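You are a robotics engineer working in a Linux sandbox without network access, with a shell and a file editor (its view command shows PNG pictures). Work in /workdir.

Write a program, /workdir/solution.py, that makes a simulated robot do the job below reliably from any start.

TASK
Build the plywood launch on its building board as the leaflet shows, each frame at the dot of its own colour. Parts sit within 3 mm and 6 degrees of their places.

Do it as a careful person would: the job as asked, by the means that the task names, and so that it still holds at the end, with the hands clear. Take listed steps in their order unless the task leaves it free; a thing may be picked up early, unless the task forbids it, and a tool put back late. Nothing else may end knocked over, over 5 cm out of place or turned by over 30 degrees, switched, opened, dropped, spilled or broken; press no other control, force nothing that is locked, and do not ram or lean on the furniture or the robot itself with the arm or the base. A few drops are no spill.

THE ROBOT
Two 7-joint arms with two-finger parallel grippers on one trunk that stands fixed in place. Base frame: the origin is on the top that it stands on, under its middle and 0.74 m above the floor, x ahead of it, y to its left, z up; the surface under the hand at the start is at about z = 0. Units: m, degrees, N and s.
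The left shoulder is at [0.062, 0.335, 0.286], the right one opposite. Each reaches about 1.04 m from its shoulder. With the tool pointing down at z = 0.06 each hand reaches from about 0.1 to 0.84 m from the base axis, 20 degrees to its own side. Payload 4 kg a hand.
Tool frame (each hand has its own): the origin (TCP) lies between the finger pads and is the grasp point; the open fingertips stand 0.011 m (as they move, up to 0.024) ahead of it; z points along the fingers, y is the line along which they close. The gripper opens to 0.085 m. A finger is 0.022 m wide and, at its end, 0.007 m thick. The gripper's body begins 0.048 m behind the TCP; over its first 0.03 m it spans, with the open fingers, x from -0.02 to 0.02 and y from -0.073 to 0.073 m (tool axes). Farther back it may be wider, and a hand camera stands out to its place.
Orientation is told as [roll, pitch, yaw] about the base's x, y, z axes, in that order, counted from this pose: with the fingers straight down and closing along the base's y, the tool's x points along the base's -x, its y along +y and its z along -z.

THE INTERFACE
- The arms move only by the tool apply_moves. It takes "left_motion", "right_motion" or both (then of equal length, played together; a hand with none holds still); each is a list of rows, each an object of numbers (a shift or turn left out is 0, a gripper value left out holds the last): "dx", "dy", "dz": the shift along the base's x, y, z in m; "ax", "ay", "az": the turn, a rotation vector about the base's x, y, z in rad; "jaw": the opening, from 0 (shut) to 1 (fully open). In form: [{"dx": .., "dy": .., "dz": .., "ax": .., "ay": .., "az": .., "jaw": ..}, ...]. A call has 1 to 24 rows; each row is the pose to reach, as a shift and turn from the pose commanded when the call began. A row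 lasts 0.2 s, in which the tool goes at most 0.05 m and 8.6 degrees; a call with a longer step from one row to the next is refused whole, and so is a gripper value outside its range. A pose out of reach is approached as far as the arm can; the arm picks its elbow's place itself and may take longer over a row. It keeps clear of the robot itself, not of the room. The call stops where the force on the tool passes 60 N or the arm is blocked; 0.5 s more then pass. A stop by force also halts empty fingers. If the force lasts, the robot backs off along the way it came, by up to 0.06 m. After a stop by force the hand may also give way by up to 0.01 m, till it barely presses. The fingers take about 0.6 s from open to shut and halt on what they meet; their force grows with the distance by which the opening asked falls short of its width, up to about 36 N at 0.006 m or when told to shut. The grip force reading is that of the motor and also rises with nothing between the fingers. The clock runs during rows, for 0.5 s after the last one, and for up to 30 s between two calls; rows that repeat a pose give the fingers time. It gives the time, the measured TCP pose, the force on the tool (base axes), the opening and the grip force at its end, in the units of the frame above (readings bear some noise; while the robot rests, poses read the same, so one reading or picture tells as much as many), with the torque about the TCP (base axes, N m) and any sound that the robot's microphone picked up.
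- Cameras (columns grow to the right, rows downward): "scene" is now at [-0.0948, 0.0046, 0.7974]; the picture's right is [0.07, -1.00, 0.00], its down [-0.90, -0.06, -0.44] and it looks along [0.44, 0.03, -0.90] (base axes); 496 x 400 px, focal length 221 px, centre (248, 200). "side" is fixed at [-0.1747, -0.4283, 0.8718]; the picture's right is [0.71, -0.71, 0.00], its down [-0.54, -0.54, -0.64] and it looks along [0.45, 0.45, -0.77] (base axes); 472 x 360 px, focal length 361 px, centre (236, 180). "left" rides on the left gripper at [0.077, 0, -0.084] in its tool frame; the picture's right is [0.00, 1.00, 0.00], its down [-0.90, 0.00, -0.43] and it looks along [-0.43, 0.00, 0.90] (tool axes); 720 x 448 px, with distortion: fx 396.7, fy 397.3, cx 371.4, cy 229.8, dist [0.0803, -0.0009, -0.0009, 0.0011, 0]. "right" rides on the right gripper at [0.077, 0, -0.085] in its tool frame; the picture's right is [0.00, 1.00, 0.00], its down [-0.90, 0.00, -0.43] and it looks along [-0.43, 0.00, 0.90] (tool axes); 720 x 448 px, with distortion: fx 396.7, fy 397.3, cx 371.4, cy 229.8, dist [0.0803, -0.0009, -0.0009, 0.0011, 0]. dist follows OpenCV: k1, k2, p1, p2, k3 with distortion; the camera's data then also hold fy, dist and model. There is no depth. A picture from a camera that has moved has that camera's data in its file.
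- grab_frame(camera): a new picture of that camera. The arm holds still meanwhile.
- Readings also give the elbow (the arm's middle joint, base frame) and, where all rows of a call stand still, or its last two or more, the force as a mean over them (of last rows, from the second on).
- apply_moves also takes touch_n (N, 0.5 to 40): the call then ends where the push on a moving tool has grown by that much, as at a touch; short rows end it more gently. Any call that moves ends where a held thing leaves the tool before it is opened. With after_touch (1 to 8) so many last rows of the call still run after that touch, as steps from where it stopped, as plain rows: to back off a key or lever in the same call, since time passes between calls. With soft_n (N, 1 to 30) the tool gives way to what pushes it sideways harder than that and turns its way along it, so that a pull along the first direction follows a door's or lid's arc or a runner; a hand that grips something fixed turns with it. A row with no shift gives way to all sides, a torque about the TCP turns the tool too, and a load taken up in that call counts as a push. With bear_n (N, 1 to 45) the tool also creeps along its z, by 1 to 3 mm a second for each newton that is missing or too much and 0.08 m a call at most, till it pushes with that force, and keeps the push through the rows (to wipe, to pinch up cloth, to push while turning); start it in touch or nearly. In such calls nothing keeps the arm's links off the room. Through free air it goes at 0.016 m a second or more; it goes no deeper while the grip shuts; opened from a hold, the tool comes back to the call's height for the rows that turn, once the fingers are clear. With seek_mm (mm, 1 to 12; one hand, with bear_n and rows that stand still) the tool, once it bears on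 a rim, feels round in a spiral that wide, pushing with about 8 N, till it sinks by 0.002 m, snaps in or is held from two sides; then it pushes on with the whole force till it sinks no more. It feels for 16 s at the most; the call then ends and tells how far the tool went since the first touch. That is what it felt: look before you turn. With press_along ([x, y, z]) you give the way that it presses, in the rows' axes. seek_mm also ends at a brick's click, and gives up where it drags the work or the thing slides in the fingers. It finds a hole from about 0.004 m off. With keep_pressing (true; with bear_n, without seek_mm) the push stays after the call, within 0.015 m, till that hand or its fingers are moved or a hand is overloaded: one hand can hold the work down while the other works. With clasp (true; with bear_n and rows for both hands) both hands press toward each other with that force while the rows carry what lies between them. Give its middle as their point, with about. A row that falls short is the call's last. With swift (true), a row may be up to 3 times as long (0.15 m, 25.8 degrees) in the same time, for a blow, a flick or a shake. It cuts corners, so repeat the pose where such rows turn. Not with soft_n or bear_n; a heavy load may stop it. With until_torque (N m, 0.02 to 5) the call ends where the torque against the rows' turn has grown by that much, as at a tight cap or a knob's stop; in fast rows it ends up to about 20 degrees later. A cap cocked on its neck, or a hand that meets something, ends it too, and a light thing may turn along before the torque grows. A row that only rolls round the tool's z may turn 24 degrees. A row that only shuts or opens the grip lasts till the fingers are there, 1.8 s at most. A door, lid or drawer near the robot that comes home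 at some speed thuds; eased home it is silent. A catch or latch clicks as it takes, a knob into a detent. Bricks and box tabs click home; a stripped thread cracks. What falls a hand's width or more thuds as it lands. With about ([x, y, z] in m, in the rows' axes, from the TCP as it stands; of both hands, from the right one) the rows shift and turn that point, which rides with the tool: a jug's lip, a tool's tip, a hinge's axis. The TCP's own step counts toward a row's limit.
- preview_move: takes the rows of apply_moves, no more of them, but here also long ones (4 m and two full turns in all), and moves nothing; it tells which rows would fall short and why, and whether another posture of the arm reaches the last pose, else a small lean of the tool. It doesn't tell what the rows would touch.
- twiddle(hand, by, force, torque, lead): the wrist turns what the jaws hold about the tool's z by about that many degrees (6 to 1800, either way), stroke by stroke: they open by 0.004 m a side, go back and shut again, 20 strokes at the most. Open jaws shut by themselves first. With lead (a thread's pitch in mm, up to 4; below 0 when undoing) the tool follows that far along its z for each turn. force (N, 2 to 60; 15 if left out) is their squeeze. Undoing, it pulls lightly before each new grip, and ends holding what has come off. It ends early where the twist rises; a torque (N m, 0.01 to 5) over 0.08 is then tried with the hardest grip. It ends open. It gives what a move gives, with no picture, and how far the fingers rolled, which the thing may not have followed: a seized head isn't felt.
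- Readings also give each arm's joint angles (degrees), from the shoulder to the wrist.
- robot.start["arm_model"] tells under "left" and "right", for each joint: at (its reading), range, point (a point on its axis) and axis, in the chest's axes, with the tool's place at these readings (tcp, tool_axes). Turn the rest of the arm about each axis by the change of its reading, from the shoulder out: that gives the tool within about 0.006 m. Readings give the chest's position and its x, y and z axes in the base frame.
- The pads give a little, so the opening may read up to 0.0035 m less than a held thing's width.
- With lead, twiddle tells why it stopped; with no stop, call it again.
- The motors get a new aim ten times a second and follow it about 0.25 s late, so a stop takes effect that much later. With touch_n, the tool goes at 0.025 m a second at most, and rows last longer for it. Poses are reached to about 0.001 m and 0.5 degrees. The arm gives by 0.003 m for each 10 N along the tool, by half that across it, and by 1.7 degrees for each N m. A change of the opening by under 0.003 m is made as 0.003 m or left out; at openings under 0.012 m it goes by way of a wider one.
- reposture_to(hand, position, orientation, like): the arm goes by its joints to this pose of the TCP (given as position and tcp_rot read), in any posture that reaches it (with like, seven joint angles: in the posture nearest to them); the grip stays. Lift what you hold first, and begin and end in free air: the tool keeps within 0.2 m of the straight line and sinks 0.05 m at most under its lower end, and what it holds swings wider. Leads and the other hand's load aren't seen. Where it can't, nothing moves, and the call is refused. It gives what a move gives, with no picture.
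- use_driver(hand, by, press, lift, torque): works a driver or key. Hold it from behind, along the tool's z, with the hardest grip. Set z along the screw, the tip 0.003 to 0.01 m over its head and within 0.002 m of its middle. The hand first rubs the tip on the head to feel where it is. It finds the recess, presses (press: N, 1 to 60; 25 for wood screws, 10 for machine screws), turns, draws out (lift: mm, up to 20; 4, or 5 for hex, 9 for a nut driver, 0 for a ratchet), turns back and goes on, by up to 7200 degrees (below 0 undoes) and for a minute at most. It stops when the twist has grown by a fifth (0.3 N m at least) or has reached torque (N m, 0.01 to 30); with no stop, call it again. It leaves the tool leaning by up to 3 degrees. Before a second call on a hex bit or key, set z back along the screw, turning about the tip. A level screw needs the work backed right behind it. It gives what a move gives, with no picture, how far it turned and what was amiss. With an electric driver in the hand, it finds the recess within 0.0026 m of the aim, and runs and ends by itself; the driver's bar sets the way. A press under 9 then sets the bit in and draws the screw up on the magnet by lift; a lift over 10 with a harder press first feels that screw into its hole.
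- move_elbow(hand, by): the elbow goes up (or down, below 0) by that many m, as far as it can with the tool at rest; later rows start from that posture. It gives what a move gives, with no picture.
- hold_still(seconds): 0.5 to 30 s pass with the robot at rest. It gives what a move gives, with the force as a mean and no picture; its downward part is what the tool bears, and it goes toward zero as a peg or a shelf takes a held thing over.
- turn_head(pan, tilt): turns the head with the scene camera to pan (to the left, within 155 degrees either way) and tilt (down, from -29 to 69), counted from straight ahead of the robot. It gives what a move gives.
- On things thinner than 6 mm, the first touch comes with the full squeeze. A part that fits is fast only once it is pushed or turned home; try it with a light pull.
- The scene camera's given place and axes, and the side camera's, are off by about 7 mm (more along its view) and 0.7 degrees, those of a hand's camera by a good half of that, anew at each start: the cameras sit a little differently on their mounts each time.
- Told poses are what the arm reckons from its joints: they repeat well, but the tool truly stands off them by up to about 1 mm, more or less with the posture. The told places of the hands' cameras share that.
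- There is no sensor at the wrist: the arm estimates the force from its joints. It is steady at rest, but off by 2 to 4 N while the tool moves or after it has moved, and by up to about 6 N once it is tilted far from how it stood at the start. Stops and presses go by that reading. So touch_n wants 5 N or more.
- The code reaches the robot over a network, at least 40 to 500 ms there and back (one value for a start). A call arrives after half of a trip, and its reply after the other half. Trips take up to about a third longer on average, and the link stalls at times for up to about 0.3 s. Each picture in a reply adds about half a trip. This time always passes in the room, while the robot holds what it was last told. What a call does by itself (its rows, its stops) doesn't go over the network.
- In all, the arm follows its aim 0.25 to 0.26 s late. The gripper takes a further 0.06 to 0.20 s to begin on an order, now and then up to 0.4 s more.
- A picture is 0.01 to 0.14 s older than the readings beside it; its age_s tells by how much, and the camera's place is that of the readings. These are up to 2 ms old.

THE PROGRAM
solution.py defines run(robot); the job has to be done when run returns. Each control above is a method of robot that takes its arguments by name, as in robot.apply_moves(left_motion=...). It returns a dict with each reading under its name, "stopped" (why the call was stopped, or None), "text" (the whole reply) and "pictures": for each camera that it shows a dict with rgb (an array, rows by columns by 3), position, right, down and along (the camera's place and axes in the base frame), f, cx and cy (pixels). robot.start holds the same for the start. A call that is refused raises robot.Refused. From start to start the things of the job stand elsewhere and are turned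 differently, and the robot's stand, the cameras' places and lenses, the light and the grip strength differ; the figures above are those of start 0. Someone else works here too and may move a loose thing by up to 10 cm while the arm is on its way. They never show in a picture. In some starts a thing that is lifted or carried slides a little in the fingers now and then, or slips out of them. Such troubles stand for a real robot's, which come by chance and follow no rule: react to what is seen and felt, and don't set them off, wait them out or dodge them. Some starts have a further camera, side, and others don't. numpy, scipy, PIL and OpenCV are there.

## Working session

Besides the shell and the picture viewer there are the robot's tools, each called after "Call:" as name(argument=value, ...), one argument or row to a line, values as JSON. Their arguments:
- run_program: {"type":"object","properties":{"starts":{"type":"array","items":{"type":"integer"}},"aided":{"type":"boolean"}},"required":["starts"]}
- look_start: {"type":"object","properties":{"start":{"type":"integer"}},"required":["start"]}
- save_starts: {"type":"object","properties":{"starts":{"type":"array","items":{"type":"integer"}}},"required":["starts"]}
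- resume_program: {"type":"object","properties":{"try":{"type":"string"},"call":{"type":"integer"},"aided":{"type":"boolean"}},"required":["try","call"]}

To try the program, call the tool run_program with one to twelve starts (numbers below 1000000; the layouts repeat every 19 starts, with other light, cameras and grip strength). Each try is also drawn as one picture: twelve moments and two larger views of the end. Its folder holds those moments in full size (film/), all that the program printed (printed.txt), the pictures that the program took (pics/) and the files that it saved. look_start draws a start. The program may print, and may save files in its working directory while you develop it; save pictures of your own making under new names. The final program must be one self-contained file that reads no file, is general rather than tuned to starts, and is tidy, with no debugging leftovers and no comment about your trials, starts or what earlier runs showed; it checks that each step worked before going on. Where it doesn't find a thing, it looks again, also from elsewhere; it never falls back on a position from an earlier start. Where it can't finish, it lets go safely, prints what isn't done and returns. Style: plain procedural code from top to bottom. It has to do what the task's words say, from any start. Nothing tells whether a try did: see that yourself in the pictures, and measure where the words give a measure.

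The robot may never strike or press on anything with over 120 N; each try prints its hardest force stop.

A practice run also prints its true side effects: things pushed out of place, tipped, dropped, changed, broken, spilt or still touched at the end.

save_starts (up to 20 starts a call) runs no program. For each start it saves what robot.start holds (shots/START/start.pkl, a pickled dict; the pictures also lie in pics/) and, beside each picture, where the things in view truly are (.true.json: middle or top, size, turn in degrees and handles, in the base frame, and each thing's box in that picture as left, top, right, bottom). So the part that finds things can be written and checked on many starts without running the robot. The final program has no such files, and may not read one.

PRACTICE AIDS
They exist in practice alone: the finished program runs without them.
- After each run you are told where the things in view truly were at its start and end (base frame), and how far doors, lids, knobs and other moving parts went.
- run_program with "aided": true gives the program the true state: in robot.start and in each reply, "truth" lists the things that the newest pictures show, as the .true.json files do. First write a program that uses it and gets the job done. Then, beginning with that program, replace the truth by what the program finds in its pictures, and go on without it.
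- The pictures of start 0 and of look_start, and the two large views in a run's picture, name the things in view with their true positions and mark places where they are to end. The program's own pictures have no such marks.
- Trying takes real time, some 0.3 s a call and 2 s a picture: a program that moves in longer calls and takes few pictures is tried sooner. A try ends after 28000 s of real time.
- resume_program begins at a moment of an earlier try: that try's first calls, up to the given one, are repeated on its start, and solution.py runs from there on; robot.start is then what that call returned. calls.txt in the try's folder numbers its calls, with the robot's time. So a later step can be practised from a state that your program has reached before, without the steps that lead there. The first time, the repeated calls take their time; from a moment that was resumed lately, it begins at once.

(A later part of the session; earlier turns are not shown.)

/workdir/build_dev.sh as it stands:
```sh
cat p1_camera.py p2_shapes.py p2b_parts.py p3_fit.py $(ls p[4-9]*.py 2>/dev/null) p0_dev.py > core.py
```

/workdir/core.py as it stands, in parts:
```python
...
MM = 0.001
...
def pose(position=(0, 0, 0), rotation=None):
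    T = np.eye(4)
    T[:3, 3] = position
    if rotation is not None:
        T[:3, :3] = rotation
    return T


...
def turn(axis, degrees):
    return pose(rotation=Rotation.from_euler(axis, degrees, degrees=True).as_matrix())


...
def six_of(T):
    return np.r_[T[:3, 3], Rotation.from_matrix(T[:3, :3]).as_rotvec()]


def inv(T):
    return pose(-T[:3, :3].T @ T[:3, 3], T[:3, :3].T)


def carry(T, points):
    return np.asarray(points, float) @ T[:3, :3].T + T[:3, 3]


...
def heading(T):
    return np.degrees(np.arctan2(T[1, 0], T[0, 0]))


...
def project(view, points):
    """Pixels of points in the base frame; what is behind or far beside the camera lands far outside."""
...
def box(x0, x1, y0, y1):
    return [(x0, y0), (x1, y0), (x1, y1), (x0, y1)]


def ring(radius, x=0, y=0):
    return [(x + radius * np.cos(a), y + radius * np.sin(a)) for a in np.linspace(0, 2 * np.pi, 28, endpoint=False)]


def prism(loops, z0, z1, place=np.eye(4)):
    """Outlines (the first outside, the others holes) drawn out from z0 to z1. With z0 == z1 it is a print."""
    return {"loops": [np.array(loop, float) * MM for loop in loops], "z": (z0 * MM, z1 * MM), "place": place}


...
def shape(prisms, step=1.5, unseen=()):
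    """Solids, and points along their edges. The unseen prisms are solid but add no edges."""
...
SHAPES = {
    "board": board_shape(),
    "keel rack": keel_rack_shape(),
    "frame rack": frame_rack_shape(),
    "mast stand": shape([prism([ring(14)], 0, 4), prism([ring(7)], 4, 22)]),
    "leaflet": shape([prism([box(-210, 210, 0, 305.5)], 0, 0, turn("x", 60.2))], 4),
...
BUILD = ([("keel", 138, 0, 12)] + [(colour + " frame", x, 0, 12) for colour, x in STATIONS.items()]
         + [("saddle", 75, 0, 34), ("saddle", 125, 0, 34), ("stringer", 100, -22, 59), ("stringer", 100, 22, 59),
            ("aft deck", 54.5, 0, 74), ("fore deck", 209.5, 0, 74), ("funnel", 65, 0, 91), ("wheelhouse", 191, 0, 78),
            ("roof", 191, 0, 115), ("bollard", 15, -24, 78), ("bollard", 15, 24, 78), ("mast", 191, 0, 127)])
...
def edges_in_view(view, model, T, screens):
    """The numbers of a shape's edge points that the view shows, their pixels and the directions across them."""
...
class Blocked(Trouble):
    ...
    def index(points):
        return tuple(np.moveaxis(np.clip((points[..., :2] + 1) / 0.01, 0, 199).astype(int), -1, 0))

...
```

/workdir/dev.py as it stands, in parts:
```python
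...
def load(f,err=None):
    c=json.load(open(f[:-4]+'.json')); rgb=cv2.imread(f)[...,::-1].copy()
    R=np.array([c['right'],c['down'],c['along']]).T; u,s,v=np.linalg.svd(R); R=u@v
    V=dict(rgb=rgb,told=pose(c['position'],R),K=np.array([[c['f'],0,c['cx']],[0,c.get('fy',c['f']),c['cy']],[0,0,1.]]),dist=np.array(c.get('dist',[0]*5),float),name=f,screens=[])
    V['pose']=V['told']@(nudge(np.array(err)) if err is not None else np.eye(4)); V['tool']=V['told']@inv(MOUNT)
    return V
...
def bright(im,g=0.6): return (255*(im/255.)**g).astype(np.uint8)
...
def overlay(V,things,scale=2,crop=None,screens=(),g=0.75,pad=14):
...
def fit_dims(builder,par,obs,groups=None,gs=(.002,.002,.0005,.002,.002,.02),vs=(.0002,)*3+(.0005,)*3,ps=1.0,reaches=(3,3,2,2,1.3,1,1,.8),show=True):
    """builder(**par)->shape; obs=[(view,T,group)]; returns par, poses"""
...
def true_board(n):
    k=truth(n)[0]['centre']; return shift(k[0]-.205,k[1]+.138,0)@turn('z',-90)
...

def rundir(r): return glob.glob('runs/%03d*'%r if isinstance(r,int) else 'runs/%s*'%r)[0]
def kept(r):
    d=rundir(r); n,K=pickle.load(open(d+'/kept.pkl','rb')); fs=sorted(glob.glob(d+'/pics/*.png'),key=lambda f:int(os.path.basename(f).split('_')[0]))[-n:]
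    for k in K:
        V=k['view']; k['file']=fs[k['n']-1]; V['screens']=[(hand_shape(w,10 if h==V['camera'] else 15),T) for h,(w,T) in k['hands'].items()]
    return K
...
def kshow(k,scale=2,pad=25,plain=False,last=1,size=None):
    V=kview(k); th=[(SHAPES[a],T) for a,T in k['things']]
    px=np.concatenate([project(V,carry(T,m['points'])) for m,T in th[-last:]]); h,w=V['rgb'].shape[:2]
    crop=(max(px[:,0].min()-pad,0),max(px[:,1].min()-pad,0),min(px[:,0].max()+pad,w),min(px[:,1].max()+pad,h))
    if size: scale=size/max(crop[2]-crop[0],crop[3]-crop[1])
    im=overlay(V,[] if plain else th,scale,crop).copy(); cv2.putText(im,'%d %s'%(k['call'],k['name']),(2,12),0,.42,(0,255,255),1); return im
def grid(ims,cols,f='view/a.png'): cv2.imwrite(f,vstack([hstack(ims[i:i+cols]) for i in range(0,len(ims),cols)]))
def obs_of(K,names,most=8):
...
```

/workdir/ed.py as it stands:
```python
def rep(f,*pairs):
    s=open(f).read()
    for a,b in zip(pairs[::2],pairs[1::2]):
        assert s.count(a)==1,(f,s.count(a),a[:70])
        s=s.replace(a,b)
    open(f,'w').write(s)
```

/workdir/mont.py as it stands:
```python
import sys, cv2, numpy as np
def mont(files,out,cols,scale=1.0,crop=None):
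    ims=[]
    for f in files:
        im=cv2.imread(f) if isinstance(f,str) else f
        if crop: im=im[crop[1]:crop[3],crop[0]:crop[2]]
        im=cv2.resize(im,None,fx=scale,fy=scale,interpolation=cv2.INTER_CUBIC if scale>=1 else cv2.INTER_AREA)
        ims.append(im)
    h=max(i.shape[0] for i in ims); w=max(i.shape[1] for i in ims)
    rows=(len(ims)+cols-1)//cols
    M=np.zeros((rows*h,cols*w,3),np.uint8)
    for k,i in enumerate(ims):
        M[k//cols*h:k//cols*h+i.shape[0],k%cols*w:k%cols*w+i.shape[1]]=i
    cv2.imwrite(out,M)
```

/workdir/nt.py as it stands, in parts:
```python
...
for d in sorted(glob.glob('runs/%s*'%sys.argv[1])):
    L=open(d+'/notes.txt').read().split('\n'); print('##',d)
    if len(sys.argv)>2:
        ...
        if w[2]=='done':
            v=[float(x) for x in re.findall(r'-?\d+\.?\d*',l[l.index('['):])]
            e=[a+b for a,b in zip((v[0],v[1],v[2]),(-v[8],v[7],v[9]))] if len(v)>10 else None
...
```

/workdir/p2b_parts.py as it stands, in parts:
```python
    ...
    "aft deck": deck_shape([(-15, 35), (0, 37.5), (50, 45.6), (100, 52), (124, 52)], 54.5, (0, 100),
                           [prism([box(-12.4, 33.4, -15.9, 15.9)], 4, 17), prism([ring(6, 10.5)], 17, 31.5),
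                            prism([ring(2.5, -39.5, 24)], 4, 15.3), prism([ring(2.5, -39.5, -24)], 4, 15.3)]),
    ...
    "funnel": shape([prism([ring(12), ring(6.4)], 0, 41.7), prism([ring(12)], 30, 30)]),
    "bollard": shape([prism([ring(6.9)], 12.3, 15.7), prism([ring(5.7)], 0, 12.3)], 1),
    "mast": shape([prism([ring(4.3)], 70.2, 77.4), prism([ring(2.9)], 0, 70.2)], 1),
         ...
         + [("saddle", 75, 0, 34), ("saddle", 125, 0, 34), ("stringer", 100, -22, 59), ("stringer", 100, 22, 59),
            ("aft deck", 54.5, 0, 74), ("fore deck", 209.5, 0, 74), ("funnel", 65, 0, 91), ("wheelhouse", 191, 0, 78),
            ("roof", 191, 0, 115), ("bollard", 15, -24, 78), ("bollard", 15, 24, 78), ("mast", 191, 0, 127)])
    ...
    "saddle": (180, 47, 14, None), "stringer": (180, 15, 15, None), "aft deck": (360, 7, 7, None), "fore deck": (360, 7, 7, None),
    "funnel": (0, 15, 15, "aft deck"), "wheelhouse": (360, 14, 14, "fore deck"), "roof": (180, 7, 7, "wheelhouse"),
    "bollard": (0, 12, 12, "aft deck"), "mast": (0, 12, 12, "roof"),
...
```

```bash
cd /workdir && cat > acc.py <<'E'
"""accuracy digest: per part, estimated offset from seat and true offset (boat X,Y)"""
from dev import *
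import sys,re
for d in sorted(glob.glob('runs/%s*'%sys.argv[1])):
    n=int(d.split('start')[1]); B=true_board(n); s=pickle.load(open(d+'/state_end.pkl','rb'))[1]; e=six_of(inv(B)@s['board'])
    print(d,'board err',(e*1e3).round(1),'mid',(carry(inv(B)@s['board'],(.135,0,0))*1e3-[135,0,0]).round(1))
    out=[]
    L=[l for l in open(d+'/notes.txt') if ' done ' in l]
    for l,(kind,x,y,z) in zip(L,BUILD):
        v=[float(a) for a in re.findall(r'-?\d+\.?\d*',l[l.index('['):])]
        if len(v)>10:
            P=carry(s['board'],np.array([x+v[0],y+v[1],z+v[2]])*MM)+np.array(v[7:10])*MM; t=carry(inv(B),P)*1e3-[x,y,z]
            out.append('%s %.1f,%.1f/%.1f,%.1f'%(kind[:4],v[0],v[1],t[0],t[1]))
    print('  ',' '.join(out))
E
python3 acc.py 016; tail -1 runs/016_start44/notes.txt | cut -c1-900; grep -A16 "=== part 11" runs/016_start42/notes.txt | tail -9 | cut -c1-140;  grep -B8 "done aft" runs/016_start42/notes.txt | cut -c1-140
```

```text
## runs/016_start40

 |keel aside 0.2 |red 0.1 |oran -0.1 |yell 0.1 |gree 0.1 
 |blue -0.1 |purp -0.4 |sadd -0.9 |sadd -0.5 |stri -0.3 
 |stri slid@428[-1.0, 3.0, 6.6] -0.5 |aft -0.1 |fore <484 the fore deck isn't where it was> -0.1 |funn 1.3 |whee 0.2 
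 |roof 0.5 |boll slid@651[-0.1, -0.8, 59.8] 2.3 2.5 slid@703[0.2, 0.4, -63.3] -0.9 done[-9.3, -0.9, -1.6] s0.35 trueNone |boll slid@730[-3.4, -0.6, 100.9] slid@736[1.2, 0.2, -62.6] 1.3 |mast slid@770[1.8, -1.4, -1.1] -0.9
## runs/016_start41

 |keel aside aside 0.1 |red -0.1 |oran -0.1 |yell -0.1 |gree slid@217[-4.9, -0.6, 4.0] -0.2 
 |blue -0.1 |purp 0.1 |sadd -0.2 |sadd <<LOST@351 +5s z127.6>> <352 the saddle slipped out of the fingers> 14.5 15.1 14.5 14.5 aside <458 the saddle didn't go home> 14.6 14.7 14.7 14.8 aside <546 the saddle didn't go home>
## runs/016_start42

 |keel aside 0.2 |red 0.2 |oran 0.1 |yell 0.0 |gree -1.2 
 |blue -0.6 |purp -0.2 |sadd -0.1 |sadd -1.4 |stri slid@396[-2.2, 3.3, -14.5] -0.7 done[1.5, 0.3, -0.9] s0.80 true[2.5, 1.3, 0.0] 
 |stri slid@435[0.8, 2.8, -24.2] -1.1 |aft -0.4 |fore -0.0 |funn 1.4 done[0.2, 0.6, 0.7] s0.89 true[0.5, 2.4, 1.0] |whee 0.4 done[0.6, 0.6, -0.8] s0.88 true[1.5, 2.2, 0.0] 
 |roof 0.3 done[0.7, 0.7, 0.2] s0.82 true[1.5, 2.2, 0.0] |boll slid@669[1.0, -1.4, 80.1] 14.4 slid@704[0.9, -1.4, 181.4] 16.0 slid@724[1.9, 1.2, -68.8] 3.5 slid@727[-3.3, -3.5, 509.2] slid@729[8.7, 5.7, 137.9] aside <738 the bollard wasn't seen in the hand> <744 the bollard isn't where it was> <763 the bollard isn't where it was>
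## runs/016_start44

 |keel aside 0.3 |red 0.1 |oran -0.4 |yell -0.0 |gree -0.0 
 |blue -0.2 done[0.7, 0.3, 0.0] s0.90 true[2.2, -0.1, 0.0] |purp 0.2 |sadd -0.2 |sadd -0.2 |stri 0.3 done[0.9, 0.2, -0.2] s0.91 true[2.2, -0.2, 0.0] 
 |stri -0.3 |aft 0.2 |fore 0.6 done[-0.0, 0.0, 0.2] s0.89 true[1.7, -0.2, 0.0] |funn 1.6 done[-1.7, -0.1, 1.2] s0.91 true[-0.7, -0.3, 1.0] |whee -0.1 
 |roof 0.6 |boll 1.1 |boll slid@667[0.8, 0.0, 55.2] 1.9 |mast -1.7
## runs/016_start45

 |keel 4.6 0.3 |red slid@92[1.2, 4.0, 4.8] 0.2 |oran -0.4 |yell -0.0 |gree 0.0 
 |blue -0.0 |purp 0.0 |sadd -0.3 |sadd -0.2 |stri slid@383[-3.8, 1.9, 11.3] -0.4 
 |stri <<LOST@411 +10s z152.2>> <412 the stringer slipped out of the fingers> <421 not found>
## runs/016_start47

 |keel aside 0.2 |red 0.4 |oran slid@136[-3.3, 2.1, 3.7] 0.3 |yell 0.1 |gree <<LOST@202 +5s z187.5>> <203 the green frame slipped out of the fingers> <214 not found>
runs/016_start40 board err [-0.1 -0.4  0.  -0.   0.1  1.9] mid [-0.1 -0.1  0. ]
   keel 0.4,0.4/0.0,0.0 red  -0.1,0.1/0.0,0.0 oran 0.5,0.6/0.0,0.0 yell 0.1,0.2/-1.0,0.0 gree -0.2,0.5/0.0,0.0 blue 0.1,0.2/0.0,0.0 purp 0.0,-0.0/0.0,0.0 sadd 0.8,0.4/1.0,-0.0 sadd -0.7,-0.1/0.0,-0.0 stri 0.3,-0.2/1.0,-0.1 stri -0.1,0.5/-0.0,0.0 aft  -0.4,0.2/-0.6,0.0 fore 0.3,0.0/0.4,-0.1 funn -0.2,-0.1/-0.1,-0.0 whee -0.3,-0.2/0.0,0.0 roof 0.4,-0.1/0.0,0.0
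runs/016_start41 board err [-0.   1.1  0.  -0.   0.1 -4.2] mid [-0.   0.5  0. ]
   keel -0.3,0.3/-1.0,-0.1 red  -0.3,-0.2/-0.0,-0.1 oran 0.1,0.1/-0.0,0.0 yell 0.4,-0.1/-0.0,-0.0 gree 0.1,0.2/-0.0,0.1 blue 0.6,-0.2/1.0,-0.0 purp -0.1,-0.3/-0.0,0.1 sadd 0.1,-0.1/-0.0,-0.0
runs/016_start42 board err [-0.5 -0.4  0.  -0.   0.1  1. ] mid [-0.5 -0.3  0. ]
   keel -0.3,-0.1/-1.0,-0.1 red  1.1,-0.5/1.0,-1.0 oran -0.3,0.2/-0.1,-0.0 yell -0.5,0.0/-1.1,-0.1 gree -0.4,-0.5/0.0,0.1 blue -1.1,-0.0/0.0,0.0 purp -0.0,0.1/0.0,1.0 sadd 0.8,-0.0/1.0,-0.0 sadd -0.1,-0.0/1.0,0.0 stri 1.5,0.3/2.0,1.0 stri 0.5,-0.1/1.0,1.0 aft  0.0,0.2/0.5,1.1 fore -0.1,0.5/0.5,0.9 funn 0.2,0.6/0.0,2.1 whee 0.6,0.6/1.0,2.0 roof 0.7,0.7/1.0,2.0
runs/016_start44 board err [-1.2  0.3  0.  -0.1  0.2 -1. ] mid [-1.2  0.2 -0. ]
   keel -0.2,0.3/-0.0,-0.0 red  -0.8,0.2/-1.0,0.0 oran -0.1,0.0/0.1,-0.0 yell 0.2,-0.3/-0.0,0.0 gree -0.6,0.4/-0.9,-0.0 blue 0.7,0.3/1.0,0.0 purp -0.2,-0.1/0.1,-0.0 sadd -0.1,-0.1/-0.0,0.1 sadd 0.1,0.1/0.1,0.0 stri 0.9,0.2/0.9,0.0 stri 0.1,0.4/-0.0,0.0 aft  -1.0,0.0/-0.5,-0.0 fore -0.0,0.0/0.5,-0.1 funn -1.7,-0.1/-1.9,-0.0 whee 0.5,0.0/-0.0,-0.1 roof 0.1,0.3/-0.0,-0.1
runs/016_start45 board err [-0.1  1.1  0.  -0.   0.  -0.5] mid [-0.1  1.   0. ]
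   keel -0.3,0.3/-0.0,0.0 red  -0.2,0.3/-0.0,-0.0 oran -0.1,0.5/0.1,-0.0 yell 0.0,0.3/-0.0,0.0 gree -0.4,0.4/-0.0,0.0 blue 0.2,-0.1/-0.0,-0.0 purp 0.8,0.1/1.1,0.1 sadd -0.3,0.3/-0.0,0.1 sadd 0.5,0.1/-0.0,0.0 stri 0.1,0.3/-0.0,0.0
runs/016_start47 board err [-0.2  1.4  0.   0.  -0.  -0.3] mid [-0.2  1.4  0. ]
   keel 0.4,0.3/0.1,-0.0 red  -0.2,-0.2/-0.0,0.0 oran -0.3,-0.2/-1.0,0.0 yell -0.5,0.2/-0.9,0.0
 721 1183 {'stringer': [0.226, 0.004, 0.015], 'keel': [0.306, 0.004, 0.062], 'red frame': [0.004, 0.07, 0.069], 'orange frame': [0.004, 0.085, 0.062], 'yellow frame': [0.004, 0.098, 0.069], 'green frame': [0.004, 0.092, 0.069], 'blue frame': [0.004, 0.077, 0.062], 'purple frame': [0.004, 0.046, 0.069], 'saddle': [0.04, 0.024, 0.022], 'aft deck': [0.139, 0.104, 0.032], 'fore deck': [0.167, 0.104, 0.018], 'funnel': [0.024, 0.024, 0.042], 'wheelhouse': [0.05, 0.044, 0.044], 'roof': [0.057, 0.051, 0.024]}
 468  783   view right [ 1.2 -1.2  0.1 -1.2  1.5 -1.6] 0.57 241
 468  783   held [ 0.7 -1.3 -0.1  3.8 -1.7 -3. ] 0.8 1173 true-est [1.2 -0.8 0.0 | -0.5]
 474  788   view left [ 1.2 -0.7  0.9  8.7  3.2 -2.3] 0.75 700
 474  788   view right [ 1.2 -0.4  1.4 -6.1  4.  -0. ] 0.53 233
 474  788   held [-0.4 -0.1  0.8 -7.1  6.2  4.1] 0.74 1174 true-est [1.1 0.2 0.9 | 0.2]
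 474  788  miss [ 1.2  0.2  9.1  5.2  2.7 -3.8]
 479  792   view left [ 1.1 -0.7  0.9  8.6  2.3 -2.4] 0.74 700
 479  792   view right [ 1.2 -1.4  1.  -2.4  3.7 -0.1] 0.62 254
 479  792   held [ 0.7 -0.  -0.2  1.5 -4.1 -2.4] 0.82 1176 true-est [1.0 -1.1 0.7 | 0.1]
 484  796  miss [ 0.4  0.3 10.7 -4.5  1.4 -4.4]
 488  802  in None [-0.3 0.2 -0.8 | -0.1 0.1 -0.3] [0.7, -0.1, 3.4]
 490  802   view left [ 1.  -0.6  1.1  9.2  1.5 -2.1] 0.76 700
 490  802   view right [ 0.8 -0.9  0.2 -7.   2.4  1.4] 0.49 246
 490  802   held [-0.3  0.2 -0.4  1.5  0.8 -0.6] 0.76 1111 true-est [1.0 -1.0 0.3 | 0.2]
 490  802  gap -0.4
 494  808   view left [ 1.1 -0.7  1.1  9.6  1.1 -2.8] 0.76 700
 494  808   view right [ 0.9 -1.1  0.3 -1.   6.4 -1.4] 0.65 700
 494  808  done aft deck [0.0 0.2 -0.6 | 0.2 -0.0 -0.0] 0.77 true-est [1.2 -1.0 0.6 | -0.0]
```

```bash
cd /workdir && sed -n '/=== part 16/,/=== part 17/p' runs/016_start40/notes.txt | grep -v "  view" | cut -c1-130; python3 -c "
from dev import *
K=kept('016_start40')
ks=[k for k in K if 'bollard' in k['name'] and 'close' not in k['name'] and k['call']<716]
print(sorted({k['call'] for k in ks}))
cs=sorted({k['call'] for k in ks}); cs=[cs[i] for i in (0,1,2,-3,-2,-1)]
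ims=[]
for c in cs:
    for k in ks:
        if k['call']==c: ims.append(kshow(k,size=280,pad=32))
grid(ims,4)
"
```

```text
 631 1097 === part 16 bollard call 631 real 644
 631 1097 grip bollard left cost 2.8 [4.2 -0.0 30.2 | 0.0 -15.0 180.0] (0.014, 0.03)
 634 1105 close bollard 0.82 [-1.9 0.8 0.2 | 0.0 -0.0 0.0] 
 636 1106 close bollard 0.75 [-0.1 0.5 0.2 | 0.0 -0.0 -0.0] 
 638 1109 down None [0.2 -0.3 0.2 | -0.1 0.1 -0.5] [0.3, 1.1, 0.7]
 639 1110 shut 0.0141 35.7 [0.2, 1.3, 1.2]
 645 1122 watch [47.4 -146.9 265.8 | -0.0 -20.0 104.9] 15.8
 651 1134   held [-0.1  0.6 -0.8 -2.7 59.8  0.9] 0.78 112 
 657 1139   held [ 0.2 -0.1 -0.  -2.2 13.   0.6] 0.7 113 
 657 1139  miss [  1.4   0.3  15.2   1.1 -10.4   0. ]
 662 1143   held [ 0.4  0.1 -0.5  2.5 -7.1 -1. ] 0.81 110 
 662 1143  miss [ 0.9  0.6 15.   4.6 11.  -0. ]
 667 1147   held [-0.5  0.2  0.4 -0.1  8.6  0.1] 0.72 113 
 667 1147  miss [  0.3  -0.1  14.5  -4.3 -11.9  -0. ]
 671 1154  in stopped in row 9 ( [0.6 -0.3 2.1 | 0.0 0.1 -0.1] [0.7, 0.4, 0.3]
 673 1154   held [ 0.8 -0.2 -0.5 -5.5  0.6  2. ] 0.73 110 
 673 1154  gap 2.3
 676 1157   held [  0.4  -0.5  -0.9  -3.6 -15.6   1. ] 0.72 110 
 682 1162   held [-0.5  0.2  0.8 -0.8  9.   0.2] 0.7 110 
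 682 1162  miss [ -0.7  -0.1  14.3  -3.5 -12.8  -0. ]
 686 1168  in stopped in row 9 ( [0.7 0.1 2.5 | 0.3 -0.1 -0.0] [-0.4, -0.1, 1.4]
 688 1168   held [  0.9  -0.1  -0.2  -3.8 -26.4   1.2] 0.65 109 
 688 1168  gap 2.5
 691 1171   held [ 1.1 -0.1 -1.6 -0.7 12.2  0.1] 0.75 107 
 697 1176   held [-0.3 -0.   0.5 -1.8 -0.9  0.4] 0.73 107 
 697 1176  miss [-0.7  0.1 15.4 -2.9 -0.4 -0. ]
 701 1182  in stopped in row 9 ( [-5.9 -0.5 -0.7 | -0.3 0.7 0.2] [0.1, 1.8, 2.2]
 703 1182   held [  0.2   1.9   0.4  -1.3 -63.3   0.8] 0.37 68 
 703 1182  gap -0.9
 707 1188  done bollard [-9.3 -0.9 -1.6 | 0.2 0.6 -0.4] 0.35 
 710 1201 === part 17 bollard call 710 real 724Traceback (most recent call last):
  File "<string>", line 2, in <module>
    from dev import *
  File "/workdir/dev.py", line 2, in <module>
    from core import *
  File "/workdir/core.py", line 6, in <module>
    from scipy.optimize import least_squares
    from ._optimize import *
    from scipy.linalg import cholesky, issymmetric, LinAlgError
    from ._cythonized_array_utils import *
  File "scipy/linalg/_cythonized_array_utils.pyx", line 11, in init scipy.linalg._cythonized_array_utils
    from scipy._lib._array_api import (Array, array_namespace, is_lazy_array,
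                                       is_numpy, is_marray, xp_result_device,
                                       xp_size, xp_result_type)
    from scipy._lib.array_api_compat import (
    ...<11 lines>...
    )
    from numpy import *  # noqa: F403  # pyright: ignore[reportWildcardImportFromLibrary]
    ^^^^^^^^^^^^^^^^^^^
  File "<frozen importlib._bootstrap>", line 1418, in _handle_fromlist
  File "<frozen importlib._bootstrap>", line 1420, in _handle_fromlist
    import numpy.f2py as f2py
    from . import diagnose, f2py2e
    from . import (
    ...<8 lines>...
    )
    from .crackfortran import markoutercomma
    from pathlib import Path
    from ._local import *
    import ntpath
  File "<frozen importlib._bootstrap>", line 1360, in _find_and_load
  File "<frozen importlib._bootstrap>", line 1331, in _find_and_load_unlocked
  File "<frozen importlib._bootstrap>", line 935, in _load_unlocked
  File "<frozen importlib._bootstrap>", line 1176, in exec_module
  File "<frozen ntpath>", line 172, in <module>
  File "/workdir/nt.py", line 3, in <module>
    for d in sorted(glob.glob('runs/%s*'%sys.argv[1])):
                                         ~~~~~~~~^^^
IndexError: list index out of range
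```

View /workdir/view/a.png

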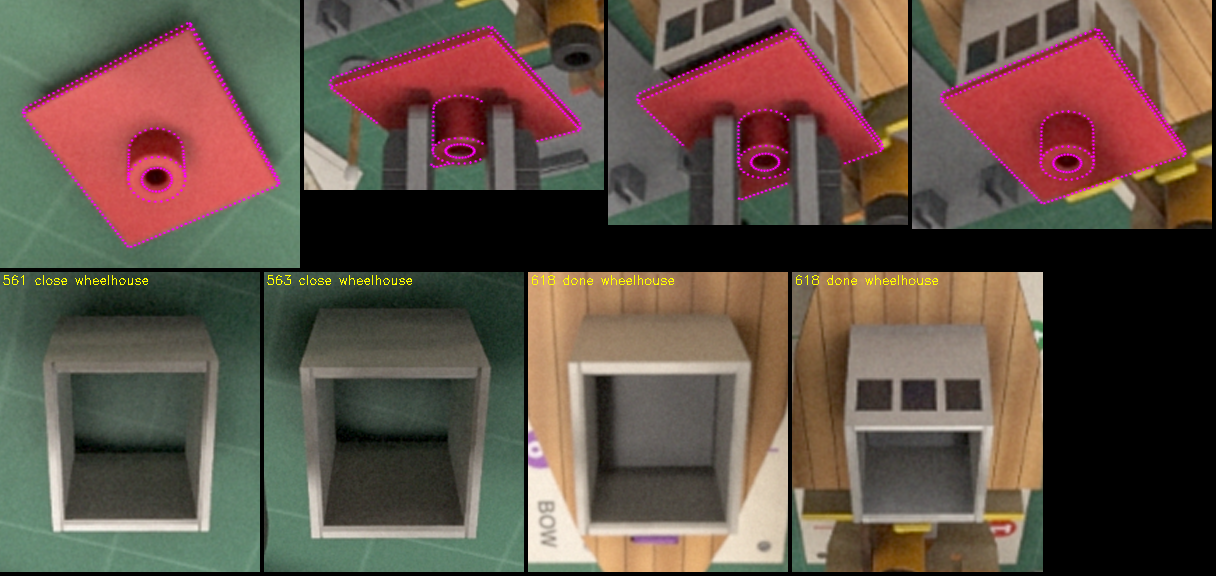

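```bash
cd /workdir && mv nt.py dig.py && rm -rf __pycache__/nt.*; python3 -c "
from dev import *
K=kept('016_start40')
ks=[k for k in K if 'bollard' in k['name'] and 'close' not in k['name'] and k['call']<716]
ims=[]
for c in (667,673,688,697,703,707):
    for k in ks:
        if k['call']==c: ims.append(kshow(k,size=280,pad=32))
grid(ims,4)
"
```

```text
(no output)
```

View /workdir/view/a.png

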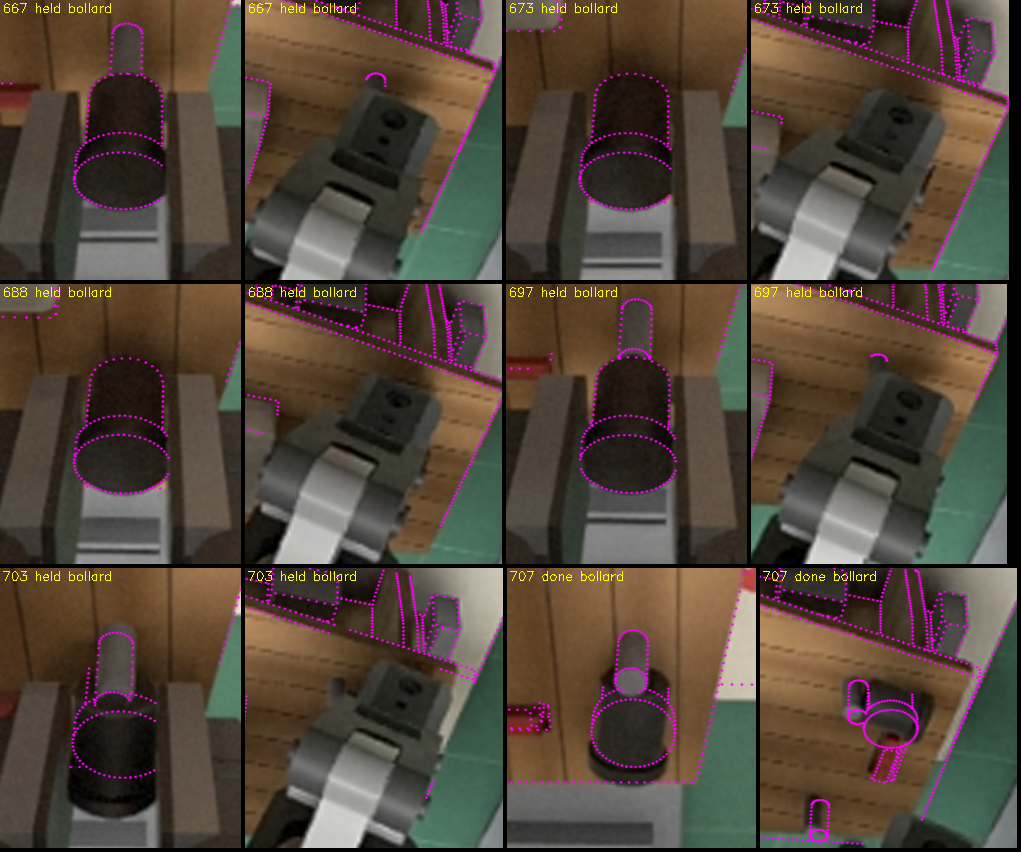

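```bash
cd /workdir && python3 dig.py 016 "done (boll|mast|funn)|watch.* 1[0-9]\.[0-9]$" ; cat > t9.py <<'E'
from dev import *
K=kept('016_start44')+[k for k in kept('016_start40') if k['call']>712 or k['call']<690]+[k for k in kept('016_start42') if k['call']<672]
def show(b,p,obs,P,n=4,size=280):
    M=b(**p); out=[]
    for i in np.linspace(0,len(obs)-1,n).astype(int):
        V=obs[i][0]; px=project(V,carry(P[i],M['points'])); c=(*np.maximum(px.min(0)-12,0),*(px.max(0)+12)); out.append(overlay(V,[(M,P[i])],size/max(c[2]-c[0],c[3]-c[1]),c))
    return out
def bol(r,R,h,H): return shape([prism([ring(R)], h, H), prism([ring(r)], 0, h)], 1)
p0=dict(r=5.7,R=6.9,h=12.3,H=15.7)
obs=obs_of(K,['close bollard'],12)
p,P=fit_dims(bol,p0,obs,gs=(.002,.002,.0003,.002,.002,1e-5),ps=2); ims=show(bol,p,obs,P)
obs=obs_of(K,['done bollard'],12); obs=[(V,pose(T[:3,3])@turn('z',heading(T)),g) for V,T,g in obs]
p,P=fit_dims(bol,p0,obs,gs=(.002,.002,.003,.004,.004,1e-5),ps=2); ims+=show(bol,p,obs,P,6)
ims+=[kshow(k,size=280,plain=True) for k in K if k['name']=='done mast'][:2]
grid(ims,4)
E
python3 t9.py
```

```text
## runs/016_start40
 302  550 watch [74.3 -127.8 222.1 | -0.0 -20.0 89.9] 12.4
 560  973  done funnel [-0.2 -0.1 1.3 | 0.2 -0.3 29.4] 0.87 true-est [0.3 -0.2 -0.3 | -44.5]
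 645 1122 watch [47.4 -146.9 265.8 | -0.0 -20.0 104.9] 15.8
 707 1188  done bollard [-9.3 -0.9 -1.6 | 0.2 0.6 -0.4] 0.35 
 726 1229 watch [76.6 -87.6 266.3 | -0.0 -20.0 119.9] 15.7
 751 1259  done bollard [0.5 -0.6 0.8 | -1.1 2.2 -179.1] 0.81 
 786 1319  done mast [0.9 0.2 -0.3 | 0.2 -0.6 29.1] 0.88 
## runs/016_start41
## runs/016_start42
 313  567 watch [107.8 123.4 221.3 | 0.0 -20.0 -105.1] 11.0
 570  930  done funnel [0.2 0.6 0.7 | -0.4 0.3 -150.1] 0.89 true-est [1.8 -0.3 0.3 | -67.0]
 665 1087 watch [48.5 99.1 265.2 | 0.0 -20.0 -105.1] 15.9
## runs/016_start44
 307  554 watch [75.5 -127.6 221.3 | -0.0 -20.0 90.1] 11.9
 307  554 watch [75.2 127.2 221.3 | 0.0 -20.0 -89.9] 12.9
 343  602 watch [124.1 127.9 221.4 | 0.0 -20.0 -89.9] 12.8
 540  873  done funnel [-1.7 -0.1 1.2 | -0.1 -0.6 -149.7] 0.91 true-est [-0.2 -1.0 -0.2 | -0.2]
 645 1052  done bollard [-1.4 -0.1 0.8 | 0.2 -0.6 -30.2] 0.84 
 663 1092 watch [77.5 -85.6 265.7 | -0.0 -20.0 120.1] 15.7
 683 1116  done bollard [-1.2 -0.4 0.9 | 0.0 0.7 -179.9] 0.83 
 719 1172  done mast [0.8 -0.0 -0.4 | -0.2 -0.1 90.0] 0.87 
## runs/016_start45
 301  563 watch [75.1 -126.9 221.2 | -0.0 -20.0 90.0] 12.6
 343  638 watch [125.1 127.2 221.7 | 0.0 -20.0 -90.0] 12.4
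## runs/016_start47
r=7.00(0.03) R=7.03(0.02) h=14.76(0.11) H=14.75(0.11) | inl 0.80
 groups [[-0.7, -0.4, 0.0, 0.0, -0.2, 0.0], [-0.8, -0.4, 0.1, 0.2, -0.4, -0.0], [0.6, 0.1, -0.0, 0.1, -0.3, -0.0], [0.7, 0.4, -0.1, 0.3, -0.0, -0.0], [-0.8, -0.0, 0.0, 0.0, 0.0, -0.0], [-0.8, 0.0, 0.1, -0.0, -0.2, 0.0], [0.4, 0.1, 0.0, 0.1, -0.2, -0.0], [0.6, 0.3, -0.1, 0.2, -0.2, 0.0], [-0.2, -0.7, 0.0, 0.2, -0.3, 0.0], [-0.4, -0.7, 0.1, 0.2, -0.2, 0.0]]
r=6.88(0.04) R=6.95(0.03) h=14.33(0.16) H=14.30(0.17) | inl 0.80
 groups [[-0.1, -0.0, 1.4, -0.5, 1.8, -0.0], [0.2, -0.1, 1.1, -0.8, 0.5, -0.0], [0.5, 0.2, 1.1, -0.5, -0.2, -0.0]]
```

View /workdir/view/a.png

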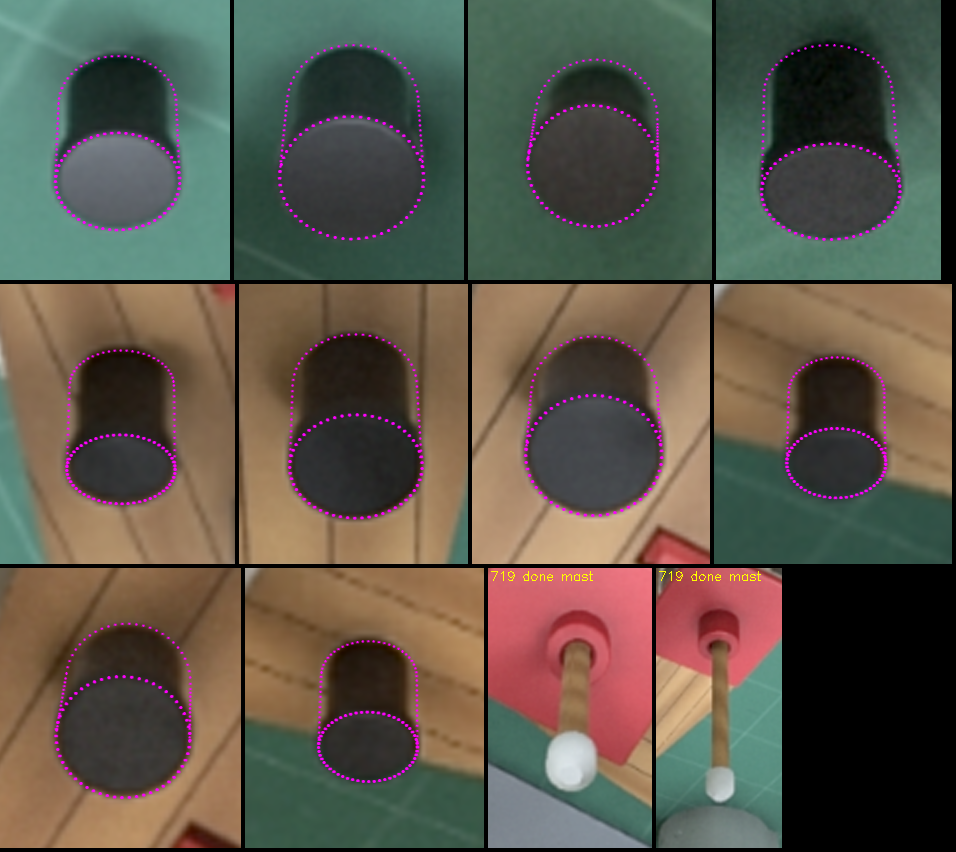

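```bash
cd /workdir && python3 - <<'E'
s=open('t9.py').read()
s=s.replace("0, h)], 1)","0, h)], 3.1)").replace("ps=2)","ps=.25,reaches=(1.3,1.3,1,1,1,1,.8))").replace("ims+=[kshow(k,size=280,plain=True) for k in K if k['name']=='done mast'][:2]",
"""obs=[o for o in obs_of(K,['held bollard'],12)]
obs=[(V,pose(T[:3,3])@turn('z',heading(T)),g) for V,T,g in obs if len(edges_in_view(V,SHAPES['bollard'],T,[])[0])>40]
p,P=fit_dims(bol,p0,obs,gs=(.002,.002,.002,.004,.004,1e-5),ps=.25,reaches=(1.3,1.3,1,1,1,1,.8)); ims+=show(bol,p,obs,P,2)""")
open('t9.py','w').write(s)
E
python3 t9.py | cut -c1-420
```

```text
r=5.87(0.06) R=6.96(0.03) h=12.70(0.18) H=16.11(0.12) | inl 0.84
 groups [[0.3, 0.2, 0.0, 0.1, -0.1, -0.0], [0.5, 0.2, 0.0, 0.1, -0.2, -0.0], [-0.0, -0.2, 0.0, -0.1, 0.0, -0.0], [-0.1, -0.0, -0.1, 0.1, -0.0, 0.0], [0.3, -0.0, 0.0, -0.0, -0.1, 0.0], [0.4, -0.0, 0.0, -0.0, -0.1, 0.0], [-0.1, -0.1, 0.0, 0.0, -0.0, 0.0], [-0.1, -0.0, -0.0, 0.0, -0.1, 0.0], [0.2, 0.3, 0.0, 0.2, -0.1, -0.0], [0.3, 0.5, 0.1, 0.2, -0.1, 0.0]]
r=5.90(0.08) R=6.94(0.05) h=12.63(0.21) H=15.73(0.18) | inl 0.83
 groups [[-0.1, 0.0, -0.0, 0.3, -0.1, 0.0], [0.1, -0.1, -0.1, -0.3, 0.8, -0.0], [0.4, 0.1, -0.1, -0.3, 0.5, -0.0]]
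r=5.72(0.05) R=6.68(0.04) h=12.26(0.13) H=16.17(0.09) | inl 0.74
 groups [[-0.2, -0.0, -0.3, 0.9, -0.6, -0.0], [0.1, 0.2, -0.3, 0.4, 0.1, -0.0], [-0.0, 0.0, 0.5, -0.6, 0.3, 0.0], [0.2, 0.2, -0.5, -0.0, -0.8, 0.0], [-0.4, -0.0, -0.1, -0.0, -0.6, 0.0], [-0.3, -0.0, -0.5, 0.1, 0.4, 0.0], [-0.4, 0.0, -0.4, -0.2, 0.2, -0.0], [-0.7, 0.1, -0.8, -0.6, 0.5, 0.0], [0.3, -0.1, -0.3, -0.3, 0.4, 0.0], [-0.3, -0.0, 1.1, -0.4, 0.1, -0.0], [0.1, -0.0, -0.2, 0.9, 0.2, 0.0], [-0.4, -0.7, -0.5, 0.3,
```

View /workdir/view/a.png

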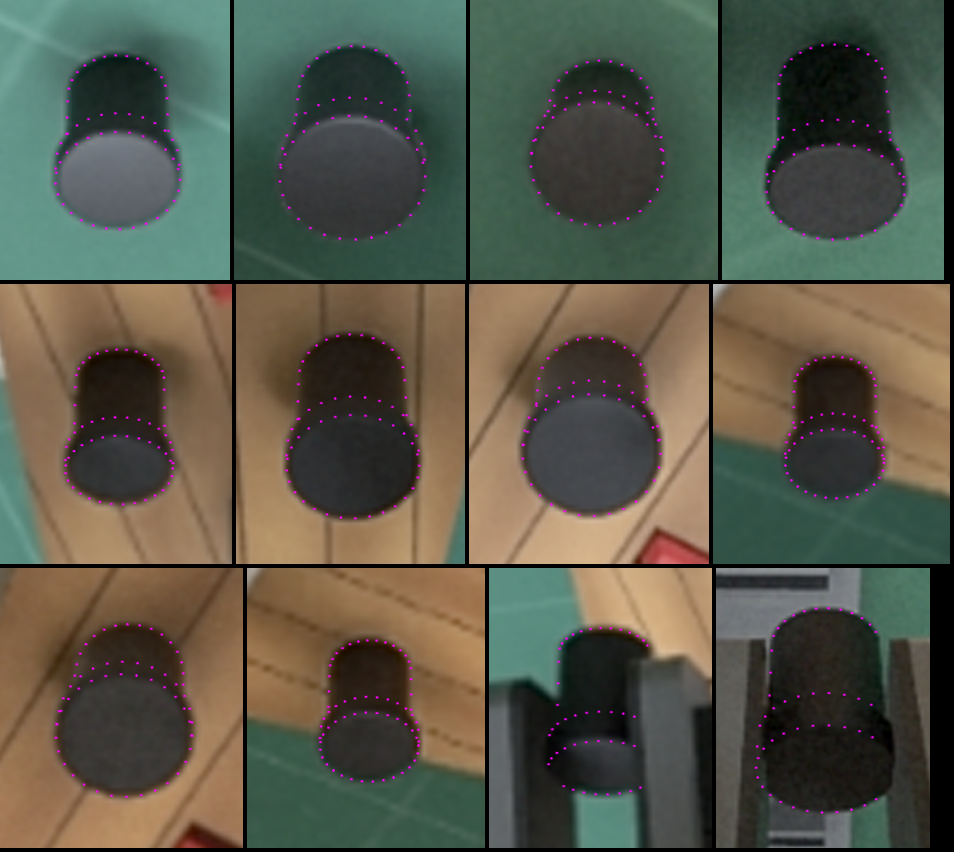

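```bash
cd /workdir && python3 - <<'E'
from ed import rep
rep('p2b_parts.py','shape([prism([ring(6.9)], 12.3, 15.7), prism([ring(5.7)], 0, 12.3)], 1)','shape([prism([ring(6.9)], 12.7, 16), prism([ring(5.85)], 0, 12.7)], 1)',
'("funnel", 65, 0, 91)','("funnel", 65, 0, 92)','prism([box(-12.4, 33.4, -15.9, 15.9)], 4, 17), prism([ring(6, 10.5)], 17, 31.5)','prism([box(-12.4, 33.4, -15.9, 15.9)], 4, 17.5), prism([ring(6, 10.5)], 17.5, 31.5)','"funnel": (0, 15, 15, "aft deck")','"funnel": (0, 14, 14, "aft deck")')
E
sh build_dev.sh; ls runs/016*/lost*; python3 -c "
from dev import *
ims=[]
for f in sorted(glob.glob('runs/016*/lost_*.pkl')):
    if 'start40' in f: continue
    k,s,views,tr=pickle.load(open(f,'rb'))
    for V in views[:2]: ims.append(cv2.resize(bright(V['rgb'][...,::-1],.8),None,fx=.8,fy=.8))
grid(ims,2)
"
```

```text
runs/016_start40/lost_1.pkl
runs/016_start41/lost_1.pkl
runs/016_start42/lost_1.pkl
runs/016_start45/lost_1.pkl
runs/016_start47/lost_1.pkl
```

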